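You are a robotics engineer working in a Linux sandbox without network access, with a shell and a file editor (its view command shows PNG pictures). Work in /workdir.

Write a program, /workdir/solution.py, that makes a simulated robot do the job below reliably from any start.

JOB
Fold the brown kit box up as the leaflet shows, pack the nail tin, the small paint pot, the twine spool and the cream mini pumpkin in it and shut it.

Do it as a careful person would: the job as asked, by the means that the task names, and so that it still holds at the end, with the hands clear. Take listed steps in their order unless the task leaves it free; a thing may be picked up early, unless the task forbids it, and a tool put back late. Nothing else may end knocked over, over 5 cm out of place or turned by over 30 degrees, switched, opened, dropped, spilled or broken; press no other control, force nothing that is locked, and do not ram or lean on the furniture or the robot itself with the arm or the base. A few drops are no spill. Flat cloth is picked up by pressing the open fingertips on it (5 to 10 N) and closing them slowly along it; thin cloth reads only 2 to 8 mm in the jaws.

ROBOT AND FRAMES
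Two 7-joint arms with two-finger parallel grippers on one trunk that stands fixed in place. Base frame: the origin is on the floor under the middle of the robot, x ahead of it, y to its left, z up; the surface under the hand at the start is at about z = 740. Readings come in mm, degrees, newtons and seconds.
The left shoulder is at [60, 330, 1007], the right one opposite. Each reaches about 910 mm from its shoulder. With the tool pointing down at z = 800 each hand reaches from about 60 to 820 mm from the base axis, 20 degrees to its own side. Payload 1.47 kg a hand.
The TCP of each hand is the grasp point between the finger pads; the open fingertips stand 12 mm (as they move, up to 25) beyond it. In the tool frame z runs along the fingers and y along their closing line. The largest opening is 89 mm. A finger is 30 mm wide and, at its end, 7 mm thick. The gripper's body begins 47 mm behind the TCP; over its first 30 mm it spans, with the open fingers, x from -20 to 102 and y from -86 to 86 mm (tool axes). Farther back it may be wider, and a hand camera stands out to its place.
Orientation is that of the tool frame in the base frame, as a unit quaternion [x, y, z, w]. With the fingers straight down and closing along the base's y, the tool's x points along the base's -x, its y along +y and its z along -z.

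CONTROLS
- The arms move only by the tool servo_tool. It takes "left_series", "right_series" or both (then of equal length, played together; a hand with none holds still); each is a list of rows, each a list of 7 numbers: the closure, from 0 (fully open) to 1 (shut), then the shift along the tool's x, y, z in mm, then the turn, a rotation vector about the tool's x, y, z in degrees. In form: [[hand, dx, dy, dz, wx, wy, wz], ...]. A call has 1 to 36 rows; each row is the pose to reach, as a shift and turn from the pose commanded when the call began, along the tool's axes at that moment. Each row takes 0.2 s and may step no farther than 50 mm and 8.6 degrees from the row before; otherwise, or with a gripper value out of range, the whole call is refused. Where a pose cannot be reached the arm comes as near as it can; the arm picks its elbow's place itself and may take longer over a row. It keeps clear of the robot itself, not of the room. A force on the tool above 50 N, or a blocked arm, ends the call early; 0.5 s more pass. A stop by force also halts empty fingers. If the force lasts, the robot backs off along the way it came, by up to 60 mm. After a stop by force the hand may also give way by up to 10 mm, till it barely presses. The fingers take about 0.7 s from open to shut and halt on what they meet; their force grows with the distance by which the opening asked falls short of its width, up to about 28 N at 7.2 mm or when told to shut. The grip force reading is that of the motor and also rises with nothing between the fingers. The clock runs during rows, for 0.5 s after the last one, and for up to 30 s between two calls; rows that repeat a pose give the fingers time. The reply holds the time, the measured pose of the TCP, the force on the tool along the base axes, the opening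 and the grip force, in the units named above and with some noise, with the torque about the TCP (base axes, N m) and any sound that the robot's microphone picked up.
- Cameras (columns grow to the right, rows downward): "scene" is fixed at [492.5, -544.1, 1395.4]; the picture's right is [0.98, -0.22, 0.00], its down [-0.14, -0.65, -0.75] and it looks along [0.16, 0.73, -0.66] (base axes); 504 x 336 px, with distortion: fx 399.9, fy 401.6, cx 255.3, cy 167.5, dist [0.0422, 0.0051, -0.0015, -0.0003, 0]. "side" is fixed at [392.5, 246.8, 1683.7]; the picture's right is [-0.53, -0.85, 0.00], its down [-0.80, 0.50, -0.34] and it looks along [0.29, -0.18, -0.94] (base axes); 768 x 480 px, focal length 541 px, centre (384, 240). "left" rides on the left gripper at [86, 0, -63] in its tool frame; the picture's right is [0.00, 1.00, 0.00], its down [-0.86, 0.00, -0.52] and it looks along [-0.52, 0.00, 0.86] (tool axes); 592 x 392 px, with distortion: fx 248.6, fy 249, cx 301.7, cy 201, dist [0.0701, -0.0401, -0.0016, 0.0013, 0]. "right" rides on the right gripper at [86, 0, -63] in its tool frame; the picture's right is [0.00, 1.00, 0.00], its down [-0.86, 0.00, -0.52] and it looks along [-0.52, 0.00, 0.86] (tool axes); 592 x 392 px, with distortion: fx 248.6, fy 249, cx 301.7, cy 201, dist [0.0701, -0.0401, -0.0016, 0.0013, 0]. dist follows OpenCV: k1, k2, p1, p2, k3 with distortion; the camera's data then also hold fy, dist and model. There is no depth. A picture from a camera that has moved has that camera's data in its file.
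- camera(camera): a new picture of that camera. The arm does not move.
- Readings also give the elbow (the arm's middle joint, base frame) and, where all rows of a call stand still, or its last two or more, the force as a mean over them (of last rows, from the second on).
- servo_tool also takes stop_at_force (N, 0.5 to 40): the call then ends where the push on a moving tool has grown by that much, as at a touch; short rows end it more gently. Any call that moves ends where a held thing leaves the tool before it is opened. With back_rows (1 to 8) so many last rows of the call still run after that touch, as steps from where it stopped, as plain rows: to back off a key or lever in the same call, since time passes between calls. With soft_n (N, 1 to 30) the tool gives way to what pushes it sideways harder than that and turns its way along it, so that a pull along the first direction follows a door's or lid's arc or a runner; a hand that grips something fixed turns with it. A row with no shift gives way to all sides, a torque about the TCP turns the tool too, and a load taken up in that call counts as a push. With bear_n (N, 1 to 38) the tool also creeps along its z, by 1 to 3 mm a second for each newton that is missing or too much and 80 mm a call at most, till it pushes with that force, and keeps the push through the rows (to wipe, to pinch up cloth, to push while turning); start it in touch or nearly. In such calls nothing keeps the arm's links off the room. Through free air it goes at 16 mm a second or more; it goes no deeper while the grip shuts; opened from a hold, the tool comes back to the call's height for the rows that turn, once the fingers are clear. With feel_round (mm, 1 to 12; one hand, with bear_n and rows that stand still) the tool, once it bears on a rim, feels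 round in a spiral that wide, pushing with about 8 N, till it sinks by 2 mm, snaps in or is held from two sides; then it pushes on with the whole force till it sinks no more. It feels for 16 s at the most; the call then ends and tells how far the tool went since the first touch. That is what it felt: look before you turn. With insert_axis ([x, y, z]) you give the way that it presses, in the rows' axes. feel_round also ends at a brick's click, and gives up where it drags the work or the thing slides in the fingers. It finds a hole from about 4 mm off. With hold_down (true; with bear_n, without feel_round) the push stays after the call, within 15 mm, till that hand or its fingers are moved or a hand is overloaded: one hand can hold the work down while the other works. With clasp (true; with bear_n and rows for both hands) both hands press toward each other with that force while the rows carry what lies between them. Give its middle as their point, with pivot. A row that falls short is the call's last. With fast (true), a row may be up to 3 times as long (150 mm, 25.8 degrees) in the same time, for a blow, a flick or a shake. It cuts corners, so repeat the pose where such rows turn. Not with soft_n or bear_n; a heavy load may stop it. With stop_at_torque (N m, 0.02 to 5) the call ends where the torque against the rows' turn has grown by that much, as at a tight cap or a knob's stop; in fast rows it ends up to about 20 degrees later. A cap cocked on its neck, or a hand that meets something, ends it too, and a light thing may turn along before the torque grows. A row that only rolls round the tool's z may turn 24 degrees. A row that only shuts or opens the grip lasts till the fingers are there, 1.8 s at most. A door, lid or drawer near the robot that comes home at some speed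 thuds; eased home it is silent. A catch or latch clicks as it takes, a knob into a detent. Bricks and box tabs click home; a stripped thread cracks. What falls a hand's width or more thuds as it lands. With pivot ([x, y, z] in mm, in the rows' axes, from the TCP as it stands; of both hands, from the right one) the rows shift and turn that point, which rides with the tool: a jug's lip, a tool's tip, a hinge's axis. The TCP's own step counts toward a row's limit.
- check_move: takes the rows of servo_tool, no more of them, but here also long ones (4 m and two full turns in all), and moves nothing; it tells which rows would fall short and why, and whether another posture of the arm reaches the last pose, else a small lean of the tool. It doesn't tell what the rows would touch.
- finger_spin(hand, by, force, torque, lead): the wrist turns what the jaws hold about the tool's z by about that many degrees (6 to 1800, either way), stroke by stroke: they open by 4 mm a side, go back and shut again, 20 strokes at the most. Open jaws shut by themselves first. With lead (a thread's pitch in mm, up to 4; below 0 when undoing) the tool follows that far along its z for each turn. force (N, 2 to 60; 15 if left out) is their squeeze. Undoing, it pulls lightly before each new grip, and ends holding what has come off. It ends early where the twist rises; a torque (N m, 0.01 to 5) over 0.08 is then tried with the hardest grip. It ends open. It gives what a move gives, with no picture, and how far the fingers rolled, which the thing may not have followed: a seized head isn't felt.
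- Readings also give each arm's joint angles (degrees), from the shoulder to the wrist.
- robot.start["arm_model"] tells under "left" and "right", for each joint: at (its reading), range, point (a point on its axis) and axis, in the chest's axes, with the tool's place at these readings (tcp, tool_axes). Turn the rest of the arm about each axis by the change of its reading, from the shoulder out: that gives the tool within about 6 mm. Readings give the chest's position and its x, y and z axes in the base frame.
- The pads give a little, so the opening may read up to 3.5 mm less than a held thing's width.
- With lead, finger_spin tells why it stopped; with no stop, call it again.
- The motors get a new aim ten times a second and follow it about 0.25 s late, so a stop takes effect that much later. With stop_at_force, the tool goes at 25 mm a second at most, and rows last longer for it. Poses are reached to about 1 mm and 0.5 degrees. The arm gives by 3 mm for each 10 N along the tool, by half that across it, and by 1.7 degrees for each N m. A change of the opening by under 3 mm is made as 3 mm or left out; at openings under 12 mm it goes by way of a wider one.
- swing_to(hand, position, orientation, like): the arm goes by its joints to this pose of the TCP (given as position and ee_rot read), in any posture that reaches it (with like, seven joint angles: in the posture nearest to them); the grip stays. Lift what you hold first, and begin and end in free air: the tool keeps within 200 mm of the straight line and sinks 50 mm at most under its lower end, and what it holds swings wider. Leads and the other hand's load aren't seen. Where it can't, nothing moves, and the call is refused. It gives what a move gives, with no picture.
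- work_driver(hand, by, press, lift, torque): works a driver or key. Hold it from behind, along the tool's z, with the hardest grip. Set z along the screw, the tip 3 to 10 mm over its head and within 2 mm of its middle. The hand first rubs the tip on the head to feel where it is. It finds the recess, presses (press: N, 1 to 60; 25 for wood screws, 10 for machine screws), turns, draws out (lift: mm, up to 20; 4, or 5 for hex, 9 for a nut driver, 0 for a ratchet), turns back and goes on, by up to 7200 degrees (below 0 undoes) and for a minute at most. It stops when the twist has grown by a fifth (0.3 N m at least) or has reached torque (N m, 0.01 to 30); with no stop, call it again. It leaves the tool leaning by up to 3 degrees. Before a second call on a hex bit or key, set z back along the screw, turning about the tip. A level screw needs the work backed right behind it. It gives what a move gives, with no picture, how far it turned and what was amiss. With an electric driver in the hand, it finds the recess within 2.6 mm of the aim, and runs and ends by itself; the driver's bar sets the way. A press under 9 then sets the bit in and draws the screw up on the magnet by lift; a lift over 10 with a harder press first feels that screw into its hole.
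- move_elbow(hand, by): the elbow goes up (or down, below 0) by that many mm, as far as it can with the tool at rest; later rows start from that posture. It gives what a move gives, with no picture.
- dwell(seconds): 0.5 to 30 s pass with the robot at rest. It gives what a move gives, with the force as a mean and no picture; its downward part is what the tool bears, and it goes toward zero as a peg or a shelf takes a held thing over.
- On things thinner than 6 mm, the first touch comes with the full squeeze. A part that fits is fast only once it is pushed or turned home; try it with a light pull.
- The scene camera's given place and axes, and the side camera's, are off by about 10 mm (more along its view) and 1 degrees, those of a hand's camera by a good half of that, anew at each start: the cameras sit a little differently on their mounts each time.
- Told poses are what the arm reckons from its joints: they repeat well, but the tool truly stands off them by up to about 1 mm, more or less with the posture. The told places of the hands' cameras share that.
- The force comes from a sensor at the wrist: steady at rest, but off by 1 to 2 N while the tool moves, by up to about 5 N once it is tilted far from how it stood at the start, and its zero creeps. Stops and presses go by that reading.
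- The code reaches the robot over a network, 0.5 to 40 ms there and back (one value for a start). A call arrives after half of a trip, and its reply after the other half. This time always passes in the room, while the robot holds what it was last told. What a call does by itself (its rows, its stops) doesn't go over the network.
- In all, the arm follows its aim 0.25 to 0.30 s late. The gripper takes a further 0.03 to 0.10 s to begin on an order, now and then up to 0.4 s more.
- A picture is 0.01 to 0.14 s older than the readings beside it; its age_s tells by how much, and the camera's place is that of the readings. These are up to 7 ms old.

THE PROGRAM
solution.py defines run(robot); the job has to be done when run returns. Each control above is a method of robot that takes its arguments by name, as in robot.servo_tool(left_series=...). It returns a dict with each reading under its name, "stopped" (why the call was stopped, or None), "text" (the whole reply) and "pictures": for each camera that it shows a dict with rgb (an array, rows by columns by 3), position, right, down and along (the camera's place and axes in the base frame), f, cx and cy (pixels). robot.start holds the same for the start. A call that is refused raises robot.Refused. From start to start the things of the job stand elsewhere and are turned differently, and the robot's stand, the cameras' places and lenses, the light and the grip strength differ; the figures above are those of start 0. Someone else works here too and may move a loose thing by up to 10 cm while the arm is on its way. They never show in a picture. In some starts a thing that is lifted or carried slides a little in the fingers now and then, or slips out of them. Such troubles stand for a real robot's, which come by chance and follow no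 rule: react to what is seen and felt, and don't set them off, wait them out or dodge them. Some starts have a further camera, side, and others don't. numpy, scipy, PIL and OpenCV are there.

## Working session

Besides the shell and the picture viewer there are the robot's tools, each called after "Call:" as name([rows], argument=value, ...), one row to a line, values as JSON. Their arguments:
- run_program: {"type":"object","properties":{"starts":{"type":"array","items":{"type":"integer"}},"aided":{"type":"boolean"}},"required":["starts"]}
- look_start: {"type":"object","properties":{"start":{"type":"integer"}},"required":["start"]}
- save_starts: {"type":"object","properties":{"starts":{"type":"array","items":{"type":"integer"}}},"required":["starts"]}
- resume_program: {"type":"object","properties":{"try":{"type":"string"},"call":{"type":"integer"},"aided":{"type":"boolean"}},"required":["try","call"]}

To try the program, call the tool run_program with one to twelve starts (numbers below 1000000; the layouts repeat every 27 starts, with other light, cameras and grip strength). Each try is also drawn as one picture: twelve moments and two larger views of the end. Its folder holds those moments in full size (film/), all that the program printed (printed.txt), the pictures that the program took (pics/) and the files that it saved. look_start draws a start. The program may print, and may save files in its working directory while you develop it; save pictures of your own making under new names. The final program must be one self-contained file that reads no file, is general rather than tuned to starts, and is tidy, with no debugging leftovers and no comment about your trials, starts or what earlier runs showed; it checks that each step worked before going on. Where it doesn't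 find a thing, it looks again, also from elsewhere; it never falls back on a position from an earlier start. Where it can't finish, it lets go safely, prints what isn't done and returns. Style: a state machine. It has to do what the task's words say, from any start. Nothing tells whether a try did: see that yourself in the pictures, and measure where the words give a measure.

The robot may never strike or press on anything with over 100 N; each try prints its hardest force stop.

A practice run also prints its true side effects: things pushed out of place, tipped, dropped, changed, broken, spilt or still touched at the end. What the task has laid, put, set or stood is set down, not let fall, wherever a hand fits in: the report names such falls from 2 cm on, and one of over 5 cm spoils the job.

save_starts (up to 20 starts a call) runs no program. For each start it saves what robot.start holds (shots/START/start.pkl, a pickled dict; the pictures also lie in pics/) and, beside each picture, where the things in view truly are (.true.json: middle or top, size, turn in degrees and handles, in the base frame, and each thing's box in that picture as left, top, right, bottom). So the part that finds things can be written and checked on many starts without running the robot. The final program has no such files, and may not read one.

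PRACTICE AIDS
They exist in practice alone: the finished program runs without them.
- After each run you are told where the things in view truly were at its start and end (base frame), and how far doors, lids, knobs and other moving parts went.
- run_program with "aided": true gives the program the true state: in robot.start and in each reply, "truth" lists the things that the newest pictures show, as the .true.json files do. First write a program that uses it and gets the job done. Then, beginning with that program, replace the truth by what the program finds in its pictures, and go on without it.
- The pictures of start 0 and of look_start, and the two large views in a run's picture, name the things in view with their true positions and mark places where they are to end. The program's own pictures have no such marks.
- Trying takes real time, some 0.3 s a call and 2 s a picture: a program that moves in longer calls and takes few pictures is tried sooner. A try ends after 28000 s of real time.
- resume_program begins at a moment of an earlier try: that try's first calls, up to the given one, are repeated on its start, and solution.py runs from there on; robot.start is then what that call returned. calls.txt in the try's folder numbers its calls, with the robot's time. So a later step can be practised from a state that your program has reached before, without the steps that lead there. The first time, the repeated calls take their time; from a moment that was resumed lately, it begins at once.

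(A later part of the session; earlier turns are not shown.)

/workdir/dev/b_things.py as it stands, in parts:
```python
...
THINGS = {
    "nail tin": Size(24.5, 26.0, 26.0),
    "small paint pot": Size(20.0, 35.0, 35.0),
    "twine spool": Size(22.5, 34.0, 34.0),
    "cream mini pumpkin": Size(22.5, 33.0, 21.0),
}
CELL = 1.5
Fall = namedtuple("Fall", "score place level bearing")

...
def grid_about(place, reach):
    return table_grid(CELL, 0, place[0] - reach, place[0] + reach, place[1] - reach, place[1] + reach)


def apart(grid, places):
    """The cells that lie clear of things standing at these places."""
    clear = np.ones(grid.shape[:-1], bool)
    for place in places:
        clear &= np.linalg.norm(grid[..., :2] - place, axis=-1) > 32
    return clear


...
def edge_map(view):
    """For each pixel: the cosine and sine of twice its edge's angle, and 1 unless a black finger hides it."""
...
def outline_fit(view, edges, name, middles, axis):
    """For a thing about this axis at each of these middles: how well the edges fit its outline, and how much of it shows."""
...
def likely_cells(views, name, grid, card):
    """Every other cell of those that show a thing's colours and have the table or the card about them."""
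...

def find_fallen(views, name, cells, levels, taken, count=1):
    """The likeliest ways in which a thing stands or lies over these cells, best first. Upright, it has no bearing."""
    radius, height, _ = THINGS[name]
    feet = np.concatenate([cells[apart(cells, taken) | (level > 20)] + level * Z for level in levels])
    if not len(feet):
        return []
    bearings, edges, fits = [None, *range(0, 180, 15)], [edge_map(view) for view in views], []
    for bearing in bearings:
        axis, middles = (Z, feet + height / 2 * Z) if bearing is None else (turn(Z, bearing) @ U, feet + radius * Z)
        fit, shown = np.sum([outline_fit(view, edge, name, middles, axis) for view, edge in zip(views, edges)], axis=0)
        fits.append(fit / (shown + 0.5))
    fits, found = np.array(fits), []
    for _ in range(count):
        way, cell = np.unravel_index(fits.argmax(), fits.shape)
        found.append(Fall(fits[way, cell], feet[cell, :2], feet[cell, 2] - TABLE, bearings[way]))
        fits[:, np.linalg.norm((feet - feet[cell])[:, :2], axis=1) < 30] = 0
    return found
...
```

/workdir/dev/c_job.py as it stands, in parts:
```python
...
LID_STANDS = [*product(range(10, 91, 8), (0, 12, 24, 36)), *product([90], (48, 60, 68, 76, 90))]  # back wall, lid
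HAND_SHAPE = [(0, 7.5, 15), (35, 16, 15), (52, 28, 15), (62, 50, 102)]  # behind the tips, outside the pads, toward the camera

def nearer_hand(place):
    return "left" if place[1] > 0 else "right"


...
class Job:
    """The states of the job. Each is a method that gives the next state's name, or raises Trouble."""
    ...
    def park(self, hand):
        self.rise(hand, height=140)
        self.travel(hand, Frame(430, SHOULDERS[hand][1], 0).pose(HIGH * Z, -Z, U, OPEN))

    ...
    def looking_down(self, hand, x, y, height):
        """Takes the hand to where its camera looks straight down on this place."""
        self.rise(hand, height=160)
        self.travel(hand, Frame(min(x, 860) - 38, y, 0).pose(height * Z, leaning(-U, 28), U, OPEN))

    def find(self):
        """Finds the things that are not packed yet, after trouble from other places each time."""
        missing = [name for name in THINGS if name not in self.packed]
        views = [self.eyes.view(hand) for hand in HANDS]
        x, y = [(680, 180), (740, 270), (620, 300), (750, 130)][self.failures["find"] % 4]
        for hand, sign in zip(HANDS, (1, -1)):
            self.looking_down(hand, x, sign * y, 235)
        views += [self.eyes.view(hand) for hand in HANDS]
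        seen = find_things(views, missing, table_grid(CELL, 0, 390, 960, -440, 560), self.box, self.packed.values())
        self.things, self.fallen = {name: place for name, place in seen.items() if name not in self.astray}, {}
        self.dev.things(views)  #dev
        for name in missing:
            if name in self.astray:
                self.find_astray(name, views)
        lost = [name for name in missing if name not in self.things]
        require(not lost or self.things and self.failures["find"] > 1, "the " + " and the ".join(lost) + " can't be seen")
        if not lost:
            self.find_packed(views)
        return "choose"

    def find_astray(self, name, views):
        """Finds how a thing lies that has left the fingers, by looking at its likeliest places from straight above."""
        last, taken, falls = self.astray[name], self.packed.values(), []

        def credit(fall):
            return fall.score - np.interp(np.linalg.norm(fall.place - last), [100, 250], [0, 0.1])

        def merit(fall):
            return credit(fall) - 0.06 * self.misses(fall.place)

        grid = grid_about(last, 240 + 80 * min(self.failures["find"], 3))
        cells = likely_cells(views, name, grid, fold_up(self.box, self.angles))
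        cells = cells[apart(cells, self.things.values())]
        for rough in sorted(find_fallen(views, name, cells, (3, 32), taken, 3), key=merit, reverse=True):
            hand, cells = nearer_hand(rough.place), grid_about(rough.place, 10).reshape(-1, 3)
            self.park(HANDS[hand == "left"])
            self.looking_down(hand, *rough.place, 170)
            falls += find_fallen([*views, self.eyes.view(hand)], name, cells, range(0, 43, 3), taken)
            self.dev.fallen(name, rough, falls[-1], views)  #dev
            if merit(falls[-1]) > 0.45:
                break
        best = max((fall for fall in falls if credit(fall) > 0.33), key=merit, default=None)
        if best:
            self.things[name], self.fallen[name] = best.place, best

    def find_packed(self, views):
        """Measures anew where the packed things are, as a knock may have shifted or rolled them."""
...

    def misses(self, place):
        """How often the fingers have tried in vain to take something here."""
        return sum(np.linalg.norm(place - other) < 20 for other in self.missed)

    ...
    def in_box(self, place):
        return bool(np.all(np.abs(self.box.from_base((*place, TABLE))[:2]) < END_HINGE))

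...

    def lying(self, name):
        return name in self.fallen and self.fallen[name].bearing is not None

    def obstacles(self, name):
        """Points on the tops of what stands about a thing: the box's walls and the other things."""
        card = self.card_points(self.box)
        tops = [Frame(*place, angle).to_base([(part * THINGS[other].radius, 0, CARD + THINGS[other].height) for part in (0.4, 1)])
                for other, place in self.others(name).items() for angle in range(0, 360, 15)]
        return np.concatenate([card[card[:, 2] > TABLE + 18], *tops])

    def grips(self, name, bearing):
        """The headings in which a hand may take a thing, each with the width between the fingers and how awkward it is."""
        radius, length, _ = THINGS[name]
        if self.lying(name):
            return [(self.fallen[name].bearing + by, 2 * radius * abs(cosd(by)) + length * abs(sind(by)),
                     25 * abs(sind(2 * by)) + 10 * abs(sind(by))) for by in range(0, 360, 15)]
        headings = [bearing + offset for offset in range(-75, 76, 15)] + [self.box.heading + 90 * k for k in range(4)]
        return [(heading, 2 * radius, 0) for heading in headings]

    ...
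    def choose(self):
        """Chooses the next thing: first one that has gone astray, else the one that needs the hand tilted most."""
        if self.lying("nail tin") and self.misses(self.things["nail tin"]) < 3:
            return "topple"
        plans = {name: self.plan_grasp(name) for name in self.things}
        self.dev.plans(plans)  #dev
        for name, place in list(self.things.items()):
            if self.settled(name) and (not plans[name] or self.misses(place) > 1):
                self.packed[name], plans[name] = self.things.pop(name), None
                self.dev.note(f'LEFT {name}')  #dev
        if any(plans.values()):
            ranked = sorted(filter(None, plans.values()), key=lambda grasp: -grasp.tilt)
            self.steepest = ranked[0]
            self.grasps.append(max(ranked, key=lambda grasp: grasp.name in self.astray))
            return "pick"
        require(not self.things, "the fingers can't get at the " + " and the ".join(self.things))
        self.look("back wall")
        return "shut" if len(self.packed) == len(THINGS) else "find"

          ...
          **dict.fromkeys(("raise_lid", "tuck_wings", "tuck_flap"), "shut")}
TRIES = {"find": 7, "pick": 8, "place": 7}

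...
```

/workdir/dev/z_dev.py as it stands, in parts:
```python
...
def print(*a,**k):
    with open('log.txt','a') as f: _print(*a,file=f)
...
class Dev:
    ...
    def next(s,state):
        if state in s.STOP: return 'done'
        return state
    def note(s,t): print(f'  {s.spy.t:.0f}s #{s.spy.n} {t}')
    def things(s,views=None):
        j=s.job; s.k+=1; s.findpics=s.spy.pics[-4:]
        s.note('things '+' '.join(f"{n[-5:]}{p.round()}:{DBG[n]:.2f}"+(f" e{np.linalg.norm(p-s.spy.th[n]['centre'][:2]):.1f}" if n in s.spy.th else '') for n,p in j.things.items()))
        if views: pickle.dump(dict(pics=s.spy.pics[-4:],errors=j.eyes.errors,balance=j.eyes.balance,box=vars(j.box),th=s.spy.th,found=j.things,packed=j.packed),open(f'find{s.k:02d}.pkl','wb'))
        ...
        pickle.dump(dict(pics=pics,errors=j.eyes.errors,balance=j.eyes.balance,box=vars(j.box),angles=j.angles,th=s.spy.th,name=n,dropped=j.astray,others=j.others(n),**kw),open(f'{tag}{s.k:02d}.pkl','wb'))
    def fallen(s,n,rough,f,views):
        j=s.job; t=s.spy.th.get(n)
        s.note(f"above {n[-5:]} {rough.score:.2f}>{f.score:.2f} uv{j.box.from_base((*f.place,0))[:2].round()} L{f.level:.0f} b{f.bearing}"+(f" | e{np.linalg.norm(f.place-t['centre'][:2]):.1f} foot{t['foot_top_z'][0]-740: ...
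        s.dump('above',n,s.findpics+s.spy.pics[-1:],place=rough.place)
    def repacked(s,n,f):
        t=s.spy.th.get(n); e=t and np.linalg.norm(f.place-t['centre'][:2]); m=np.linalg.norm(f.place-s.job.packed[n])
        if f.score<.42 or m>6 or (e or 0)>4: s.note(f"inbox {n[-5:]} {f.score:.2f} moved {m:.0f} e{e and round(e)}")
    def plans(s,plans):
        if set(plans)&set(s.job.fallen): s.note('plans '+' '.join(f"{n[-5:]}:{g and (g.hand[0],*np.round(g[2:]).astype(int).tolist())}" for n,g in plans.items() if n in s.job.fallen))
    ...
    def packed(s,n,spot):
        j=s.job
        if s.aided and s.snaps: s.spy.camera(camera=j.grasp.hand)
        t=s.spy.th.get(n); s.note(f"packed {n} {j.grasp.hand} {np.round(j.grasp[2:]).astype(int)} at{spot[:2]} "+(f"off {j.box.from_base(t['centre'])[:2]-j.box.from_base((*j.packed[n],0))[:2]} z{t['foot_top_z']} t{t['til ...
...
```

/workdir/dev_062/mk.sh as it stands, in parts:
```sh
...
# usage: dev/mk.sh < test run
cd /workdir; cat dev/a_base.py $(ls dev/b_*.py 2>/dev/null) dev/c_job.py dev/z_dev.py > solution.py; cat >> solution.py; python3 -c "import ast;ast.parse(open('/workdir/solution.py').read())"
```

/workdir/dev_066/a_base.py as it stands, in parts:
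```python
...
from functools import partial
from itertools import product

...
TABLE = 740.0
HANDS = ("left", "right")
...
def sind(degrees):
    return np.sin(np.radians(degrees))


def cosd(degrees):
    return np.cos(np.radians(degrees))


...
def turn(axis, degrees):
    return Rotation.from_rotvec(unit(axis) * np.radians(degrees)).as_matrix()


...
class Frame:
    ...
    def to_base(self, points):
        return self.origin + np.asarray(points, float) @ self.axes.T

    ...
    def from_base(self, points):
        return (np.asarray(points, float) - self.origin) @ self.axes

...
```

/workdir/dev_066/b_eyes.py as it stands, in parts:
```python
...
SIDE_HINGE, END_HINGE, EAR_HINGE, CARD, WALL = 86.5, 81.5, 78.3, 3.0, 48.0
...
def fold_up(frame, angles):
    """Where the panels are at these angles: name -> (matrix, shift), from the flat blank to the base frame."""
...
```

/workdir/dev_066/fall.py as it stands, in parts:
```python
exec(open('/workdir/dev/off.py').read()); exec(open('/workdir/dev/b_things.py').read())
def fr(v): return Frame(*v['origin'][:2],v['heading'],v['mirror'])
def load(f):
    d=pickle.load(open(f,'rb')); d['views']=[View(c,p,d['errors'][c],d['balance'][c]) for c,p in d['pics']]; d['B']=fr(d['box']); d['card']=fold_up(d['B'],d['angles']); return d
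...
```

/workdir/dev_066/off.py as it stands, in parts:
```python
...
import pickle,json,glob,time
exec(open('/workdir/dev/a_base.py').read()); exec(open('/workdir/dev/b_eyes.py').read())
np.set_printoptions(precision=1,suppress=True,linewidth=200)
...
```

```bash
cd /workdir; cat > /tmp/edit4.py <<'EOF'
def rep(a,b,cnt=1):
    global s
    assert s.count(a)==cnt,(s.count(a),a)
    s=s.replace(a,b)
def between(a,b,new):
    global s
    i=s.index(a); j=s.index(b,i); s=s[:i]+new+s[j:]
s=open('dev/b_things.py').read()
rep('Fall = namedtuple("Fall", "score place level bearing")','Fall = namedtuple("Fall", "score place level tilt bearing")  # level: of its foot; tilt and bearing: of its axis')
between('def find_fallen(','DBG={}','''def find_fallen(views, name, cells, levels, tilts=(0, 90), count=1):
    """The likeliest ways in which a thing stands, leans or lies over these cells, best first."""
    radius, height, _ = THINGS[name]
    feet = np.concatenate([cells + level * Z for level in levels])
    if not len(feet):
        return []
    feet = feet[::len(feet) // 30000 + 1]
    ways = [(tilt, bearing) for tilt in tilts for bearing in range(0, {0: 1, 90: 180}.get(tilt, 360), 15)]
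    edges, fits = [edge_map(view) for view in views], []
    for tilt, bearing in ways:
        axis = turn(Z, bearing) @ (U * sind(tilt) + Z * cosd(tilt))
        middles = feet + (radius * sind(tilt) + height / 2 * cosd(tilt)) * Z
        fit, shown = np.sum([outline_fit(view, edge, name, middles, axis) for view, edge in zip(views, edges)], axis=0)
        fits.append(fit / (shown + 0.5) - 0.05 * (0 < tilt < 90))
    fits, found = np.array(fits), []
    for _ in range(count):
        way, cell = np.unravel_index(fits.argmax(), fits.shape)
        found.append(Fall(fits[way, cell], feet[cell, :2], feet[cell, 2] - TABLE, *ways[way]))
        fits[:, np.linalg.norm((feet - feet[cell])[:, :2], axis=1) < 30] = 0
    return found


def clash(fall, other):
    return np.linalg.norm(fall.place - other.place) < 32 and abs(fall.level - other.level) < 20
''')
open('dev/b_things.py','w').write(s)

s=open('dev/a_base.py').read()
rep('from itertools import product','from itertools import combinations, product')
open('dev/a_base.py','w').write(s)

s=open('dev/c_job.py').read()
rep('HAND_SHAPE = [(0, 7.5, 15), (35, 16, 15), (52, 28, 15), (62, 50, 102)]','HAND_SHAPE = [(0, 8, 15), (5, 14, 15), (35, 16, 15), (52, 28, 15), (62, 50, 102)]')
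rep('''        if not lost:
            self.find_packed(views)
''','')
between('    def find_astray(','    def misses(','''    def packings(self, views):
        """The ways in which the packed things may lie after a knock, likeliest first."""
        floor = self.box.to_base([(u, v, 0) for u in range(-66, 67, 3) for v in range(-57, 61, 3)])
        choices = [[Fall(0.35, place, CARD, 0, 0)]
                   + [fall._replace(score=fall.score + 0.05 * (np.linalg.norm(fall.place - place) < 12))
                      for fall in find_fallen(views, name, floor, [CARD], count=4)] for name, place in self.packed.items()]
        possible = [falls for falls in product(*choices) if not any(clash(*pair) for pair in combinations(falls, 2))]
        return sorted(((sum(fall.score for fall in falls), falls) for falls in possible), key=lambda packing: -packing[0])

    def find_astray(self, name, views):
        """Finds how a thing lies that has left the fingers, by looking at its likeliest places from straight above."""
        last, packings, falls = self.astray[name], self.packings(views), []

        def packing_beside(fall):
            return next((packing for packing in packings if not any(clash(fall, other) for other in packing[1])), (0, ()))

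        def credit(fall):
            displaced = packing_beside(fall)[0] - packings[0][0]
            return fall.score + displaced - np.interp(np.linalg.norm(fall.place - last), [100, 250], [0, 0.1])

        def merit(fall):
            return credit(fall) - 0.06 * self.misses(fall.place)

        grid = grid_about(last, 240 + 80 * min(self.failures["find"], 3))
        cells = likely_cells(views, name, grid, fold_up(self.box, self.angles))
        candidates = find_fallen(views, name, cells[apart(cells, self.things.values())], (3, 30, 48), count=6)
        for rough in sorted(candidates, key=merit, reverse=True)[:3]:
            hand, cells = nearer_hand(rough.place), grid_about(rough.place, 12).reshape(-1, 3)
            self.park(HANDS[hand == "left"])
            self.looking_down(hand, *rough.place, 170)
            falls += find_fallen([*views, self.eyes.view(hand)], name, cells, range(0, 55, 3), (0, 30, 60, 90))
            self.dev.fallen(name, rough, falls[-1], merit(falls[-1]))  #dev
            if merit(falls[-1]) > 0.45:
                break
        best = max((fall for fall in falls if credit(fall) > 0.33), key=merit, default=None)
        if best:
            self.things[name], self.fallen[name] = best.place, best
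            self.dev.repacked(packing_beside(best)[1])  #dev
            self.packed.update(zip(list(self.packed), (fall.place for fall in packing_beside(best)[1])))

''')
between('    def lying(self, name):','    def obstacles(','''    def tilt(self, name):
        return self.fallen[name].tilt if name in self.fallen else 0

''')
rep('''        if self.lying(name):
''','''        if self.tilt(name) > 45:
''')
rep('''        if self.lying("nail tin") and self.misses(self.things["nail tin"]) < 3:''','''        if self.tilt("nail tin") == 90 and self.misses(self.things["nail tin"]) < 3:''')
rep('TRIES = {"find": 7, "pick": 8, "place": 7}','TRIES = {"find": 7, "pick": 8, "topple": 4, "place": 7, "tuck_flap": 5}')
open('dev/c_job.py','w').write(s)

s=open('dev/z_dev.py').read()
rep("def fallen(s,n,rough,f,views):","def fallen(s,n,rough,f,merit):")
rep('{f.score:.2f} uv','{f.score:.2f}/{merit:.2f} uv'); rep('L{f.level:.0f} b{f.bearing}','L{f.level:.0f} t{f.tilt} b{f.bearing}')
between('    def repacked(','    def plans(','''    def repacked(s,falls):
        for n,f in zip(s.job.packed,falls):
            t=s.spy.th.get(n); e=t and np.linalg.norm(f.place-t['centre'][:2]); m=np.linalg.norm(f.place-s.job.packed[n])
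            if m>8 or (e or 0)>5: s.note(f"inbox {n[-5:]} {f.score:.2f} moved {m:.0f} e{e and round(e)}")
''')
open('dev/z_dev.py','w').write(s)
EOF
python3 /tmp/edit4.py
cat > /tmp/s5.py <<'EOF'
exec(open('/workdir/dev/fall.py').read()); exec(open('/workdir/dev/c_job.py').read())
class Nop:
    def __getattr__(s,n): return lambda *a,**k: None
def episodes():
    for run in sorted(glob.glob('/workdir/runs/06[78]_start*')):
        groups={}
        for f in sorted(glob.glob(run+'/above*.pkl'),key=lambda f:int(re.findall(r'\d+',f)[-1])):
            d=pickle.load(open(f,'rb')); t=d['th'][d['name']]
            key=(d['name'],tuple((np.array(t['centre'][:2])/14).round()),t['tilt']>45)
            first=d['pics'][0][1]['rgb'][::40,::40].tobytes()
            g=groups.setdefault(key,[first,[]])
            if g[0]==first: g[1].append(f)
        for k,g in groups.items(): yield g[1]
for i,fs in enumerate(episodes()):
    if i%2!=int(sys.argv[1]) or (len(sys.argv)>2 and not re.search(sys.argv[2],fs[0])): continue
    ds=[load(f) for f in fs]; d=ds[-1]; name=d['name']; t=d['th'][name]; p=np.array(t['centre'][:2])
    j=Job.__new__(Job); j.box=d['B']; j.angles=d['angles']; j.astray=d['dropped']; j.missed=[]; j.failures=Counter(); j.fallen={}
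    j.packed={n:q for n,q in d['others'].items() if j.in_box(q) and n in j.astray}
    j.things={n:np.array(x['centre'][:2]) for n,x in d['th'].items() if n in THINGS and n!=name and n not in j.packed}
    j.park=lambda h:None; log=[]
    class E:
        def view(s,h): return min(ds,key=lambda x:np.linalg.norm(x['place']-s.at))['views'][-1]
    j.eyes=E()
    def ld(h,x,y,z): j.eyes.at=np.array([x,y])
    j.looking_down=ld; j.dev=Nop()
    j.dev.fallen=lambda n,r,f,m: log.append(f"{r.score:.2f}>{f.score:.2f}/{m:.2f}@{np.linalg.norm(f.place-p):.0f}")
    t0=time.time(); j.find_astray(name,d['views'][:4]); f=j.fallen.get(name)
    pe=max([np.linalg.norm(q-d['th'][n]['centre'][:2]) for n,q in j.packed.items()],default=0)
    ok=f and np.linalg.norm(f.place-p)<5 and pe<6
    print('ok ' if ok else 'BAD',fs[0][16:-4].replace('start','').replace('above',''),name[-4:],j.box.from_base((*p,0))[:2].round().astype(int),f"t{t['tilt']} z{t['centre'][2]-740:.0f}",' '.join(log),f and f'L{f.level:.0f} t{f.tilt}',f'pk{len(j.packed)} {pe:.0f} {time.time()-t0:.0f}s',flush=True)
EOF
(python3 /tmp/s5.py 0 > /tmp/o0.txt 2>&1 &); python3 /tmp/s5.py 1 > /tmp/o1.txt 2>&1; sleep 20; cat /tmp/o0.txt /tmp/o1.txt | sort -k2 | cut -c1-130
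```

```text
ok  7_30/20  pot [108 -10] t0 z18 0.55>0.61/0.61@2 L0 t0 pk0 0 15s
ok  7_30/26 pool [-33  -6] t90 z26 0.55>0.56/0.56@1 L3 t90 pk0 0 16s
ok  7_31/20 pkin [-61  -9] t147 z20 0.58>0.69/0.69@2 L9 t0 pk0 0 5s
ok  7_31/25 pool [ -9 -14] t90 z26 0.54>0.54/0.54@1 L3 t90 pk1 3 15s
ok  7_31/30  pot [160  -8] t87 z20 0.55>0.58/0.58@2 L0 t90 pk2 5 15s
ok  7_31/35  tin [ 34 -12] t0 z16 0.66>0.66/0.66@1 L3 t0 pk2 3 16s
ok  7_32/21 pkin [163  10] t147 z17 0.52>0.67/0.67@3 L6 t0 pk0 0 7s
ok  7_32/26  pot [23 -5] t0 z21 0.59>0.61/0.61@1 L3 t0 pk0 0 16s
ok  7_32/32  tin [59 45] t0 z16 0.45>0.48/0.48@1 L3 t0 pk1 4 15s
ok  7_32/38 pool [9 7] t90 z26 0.61>0.57/0.55@2 L3 t90 pk2 2 13s
ok  7_33/21  tin [125 -36] t0 z13 0.42>0.53/0.53@2 L0 t0 pk0 0 13s
ok  7_33/27 pool [11 -5] t90 z26 0.51>0.54/0.54@1 L3 t90 pk0 0 18s
ok  7_33/33 pkin [ 314 -107] t147 z17 0.55>0.61/0.51@1 L3 t0 pk1 0 7s
ok  7_33/43  pot [171 129] t0 z18 0.46>0.52/0.52@1 L0 t0 pk2 3 16s
ok  7_35/21  pot [171 110] t0 z18 0.43>0.52/0.52@2 L0 t0 pk0 0 18s
ok  7_35/26  tin [141 -25] t0 z13 0.46>0.53/0.53@2 L0 t0 pk0 0 13s
ok  7_35/36 pool [107 -33] t109 z45 0.35>0.40/0.40@1 0.24>0.24/0.24@43 0.26>0.25/0.15@257 L30 t0 pk0 0 30s
ok  7_35/98 pool [104 -46] t90 z23 0.43>0.48/0.48@3 L0 t90 pk3 3 16s
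ok  7_36/20  pot [51  1] t0 z21 0.62>0.62/0.62@1 L3 t0 pk0 0 13s
ok  7_36/25 pool [127  -6] t0 z17 0.54>0.65/0.65@0 L0 t0 pk1 2 19s
ok  7_36/31 pkin [251  60] t147 z17 0.56>0.65/0.62@2 L6 t0 pk1 2 8s
ok  7_36/36  tin [46 37] t0 z16 0.58>0.59/0.58@1 L3 t0 pk2 4 17s
ok  7_37/20 pool [23 32] t90 z26 0.52>0.53/0.53@2 L3 t90 pk0 0 19s
ok  7_37/25 pkin [23 45] t0 z21 0.49>0.64/0.64@1 L6 t0 pk1 1 10s
ok  7_37/30  pot [161  11] t87 z20 0.54>0.62/0.62@0 L0 t90 pk2 1 20s
ok  7_37/35  tin [124 -38] t180 z13 0.45>0.56/0.56@1 L0 t0 pk2 2 18s
ok  7_37/36  pot [184  31] t87 z20 0.43>0.55/0.55@0 L0 t90 pk2 2 16s
ok  7_38/20  tin [230  58] t0 z13 0.48>0.54/0.54@0 L0 t0 pk0 0 22s
ok  7_38/26  pot [171 -11] t0 z18 0.49>0.57/0.57@1 L0 t0 pk0 0 18s
ok  7_38/33 pool [-4 37] t90 z26 0.46>0.45/0.45@2 0.26>0.28/0.28@85 0.25>0.23/0.21@125 L0 t90 pk0 0 34s
ok  7_38/42 pkin [52 19] t0 z21 0.50>0.66/0.66@1 L6 t0 pk1 1 9s
ok  8_39/24  tin [ 53 -76] t10 z65 0.39>0.46/0.46@1 L51 t0 pk0 0 17s
ok  8_41/20 pool [-33  96] t9 z23 0.41>0.37/0.37@4 0.25>0.23/0.23@49 0.24>0.17/0.17@42 L6 t0 pk0 0 32s
ok  8_41/27  tin [ 57 -47] t0 z16 0.59>0.58/0.58@1 L3 t0 pk1 2 16s
ok  8_41/32  pot [14 80] t92 z23 0.43>0.47/0.46@1 L3 t90 pk2 2 17s
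ok  8_41/37 pkin [  4 -46] t147 z20 0.58>0.67/0.67@3 L0 t30 pk3 3 10s
ok  8_42/20 pkin [ 209 -148] t0 z18 0.59>0.64/0.56@0 L0 t0 pk0 0 11s
ok  8_42/25 pool [61 17] t90 z26 0.47>0.51/0.51@1 L3 t90 pk1 3 19s
ok  8_42/30  tin [ 9 24] t87 z27 0.40>0.41/0.41@4 0.28>0.28/0.28@74 0.28>0.27/0.21@146 L3 t90 pk2 2 39s
ok  8_42/35  tin [56 38] t0 z16 0.59>0.59/0.59@1 L3 t0 pk2 3 23s
ok  8_42/40  pot [121   2] t87 z20 0.45>0.58/0.58@1 L3 t90 pk3 3 21s
ok  8_43/21  pot [114  -7] t87 z20 0.47>0.55/0.55@3 L3 t90 pk0 0 15s
ok  8_43/26 pool [41 36] t90 z26 0.52>0.57/0.57@2 L3 t90 pk1 1 22s
ok  8_43/39  tin [-16  28] t180 z16 0.58>0.62/0.62@2 L3 t0 pk2 2 21s
ok  8_43/59  tin [-16  27] t180 z16 0.61>0.63/0.63@0 L3 t0 pk2 1 18s
ok  8_44/21  pot [124  24] t87 z20 0.53>0.57/0.57@0 L3 t90 pk0 0 20s
ok  8_44/26 pool [109   1] t90 z23 0.51>0.59/0.59@2 L3 t90 pk1 1 23s
ok  8_44/31 pkin [-9 92] t137 z22 0.52>0.63/0.63@3 L0 t30 pk2 1 12s
ok  8_44/36  tin [-63  33] t125 z30 0.38>0.40/0.35@126 0.31>0.59/0.59@1 L3 t60 pk3 4 34s
ok  8_45/21 pool [62  9] t90 z26 0.49>0.49/0.49@1 L3 t90 pk0 0 22s
ok  8_45/26  pot [200 -34] t87 z20 0.40>0.48/0.48@1 L0 t90 pk1 1 19s
ok  8_45/31  tin [ 80 -55] t4 z64 0.29>0.26/0.25@109 0.26>0.28/0.28@73 0.24>0.54/0.54@1 L51 t0 pk2 1 37s
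BAD 7_30/31  tin [ 163 -431] t87 z25 0.27>0.26/0.25@494 0.29>0.25/0.18@463 0.28>0.29/0.19@644 None pk1 1 30s
BAD 7_30/37  pot [38 37] t0 z21 0.29>0.30/0.30@47 0.27>0.33/0.33@39 0.44>0.50/0.31@0 None pk2 482 29s
BAD 7_35/50 pkin [ 45 -49] t0 z21 0.40>0.49/0.48@103 L6 t0 pk1 98 7s
```

```bash
cd /workdir; ls; ls dev; wc -l dev/*.py; cat dev/final.sh; cat dev/mk.sh; cat dev/drop2.py
```

```text
__pycache__
dev
dev_062
dev_066
pics
runs
shots
solution.py
start0
a_base.py
b_eyes.py
b_things.py
c_job.py
drop.py
drop2.py
ds.py
ed.py
fall.py
fallback_065.py
final.sh
kin.py
lg.sh
lib0.py
mk.sh
off.py
old_c_job.txt
old_c_job2.txt
sl.sh
state.py
tools.py
v.py
z_dev.py
   248 dev/a_base.py
   292 dev/b_eyes.py
   159 dev/b_things.py
   997 dev/c_job.py
    24 dev/drop.py
    29 dev/drop2.py
     6 dev/ds.py
     9 dev/ed.py
     8 dev/fall.py
  1509 dev/fallback_065.py
    23 dev/kin.py
   113 dev/lib0.py
    23 dev/off.py
     8 dev/state.py
    19 dev/tools.py
     8 dev/v.py
   119 dev/z_dev.py
  3594 total
#!/bin/bash
cd /workdir; cat dev/a_base.py dev/b_eyes.py dev/b_things.py dev/c_job.py | grep -v '#dev$' > ${1:-solution.py}; python3 -m py_compile ${1:-solution.py}
#!/bin/bash
# usage: dev/mk.sh < test run
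cd /workdir; cat dev/a_base.py $(ls dev/b_*.py 2>/dev/null) dev/c_job.py dev/z_dev.py > solution.py; cat >> solution.py; python3 -c "import ast;ast.parse(open('/workdir/solution.py').read())"

def drop_hook(j):
    """practice only: the first time a thing is carried, it is let fall"""
    seed=int(abs(j.robot.start['left_position'][0]*10+j.robot.start['right_position'][1]*100))+DROP_SEED
    rng=np.random.default_rng(seed); done=Counter(); place=j.place; plan=j.plan_grasp
    def planning(n):
        g=plan(n)
        return g._replace(tilt=44) if g and n=='nail tin' and RIM and not done[n] else g
    def dropping():
        n,h=j.grasp[:2]; a=j.arms
        if done[n]>=DROP_WHAT.get(n,0): return place()
        done[n]+=1; kind=rng.choice(DROP_KINDS); R=rng.uniform
        if kind=='top' and len(j.packed)<2: kind='edge'
        if n=='nail tin' and RIM and done[n]==1:
            p=j.box.to_base((*RIM[rng.integers(len(RIM))],0))[:2]+R(-10,10,2); f=Frame(*p,bearing_of(p-SHOULDERS[h])+R(-40,40))
            a.move(h,a.aim[h].shifted(70*Z),f.pose(150*Z,leaning(-U,0),U,GRIP),f.pose(150*Z,leaning(-U,-28),U,GRIP))
            a.move(h,f.pose(60*Z,leaning(-U,-28),U,GRIP)); a.move(h,f.pose(10*Z,leaning(-U,-28),U,GRIP),pace=4,stop_at_force=3)
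            j.dev.note(f'DROP {n} rim at {p}'); a.carrying=None; a.jaws(h,70); a.wait(1); a.move(h,a.aim[h].shifted(100*Z)); a.jaws(h,GRIP); a.carrying=h
            raise Trouble('dropped on purpose')
        if kind=='top':
            q=list(j.packed.values()); at=j.box.from_base((*(np.mean(q,axis=0)*.5+.5*q[rng.integers(len(q))]+R(-12,12,2)),0))[:2]
        else: at={'edge':(R(68,98),R(-60,60)),'corner':(rng.choice([-1,1])*R(52,62),rng.choice([-R(44,52),R(46,54)])),'front':(R(-50,60),-R(60,82)),'back':(R(-50,60),R(62,110))}[kind]
        a.move(h,*j.beside_box(),j.grasp.pose(j.box,np.array([*at,CARRY]),j.outward(h),GRIP))
        j.dev.note(f'DROP {n} {kind} at {np.round(at)}')
        a.carrying=None; a.jaws(h,75); a.wait(1); a.move(h,a.aim[h].shifted(20*Z)); a.jaws(h,GRIP); a.carrying=h
        raise Trouble('dropped on purpose')
    j.place=dropping; j.plan_grasp=planning
DROP_SEED=0; DROP_WHAT=dict.fromkeys(THINGS,1); DROP_KINDS=['edge','edge','top','top','corner','front','back']; RIM=None
Dev.HOOK=drop_hook; TRIES.update(place=14,find=8,pick=12); Dev.SNAPS=False
```

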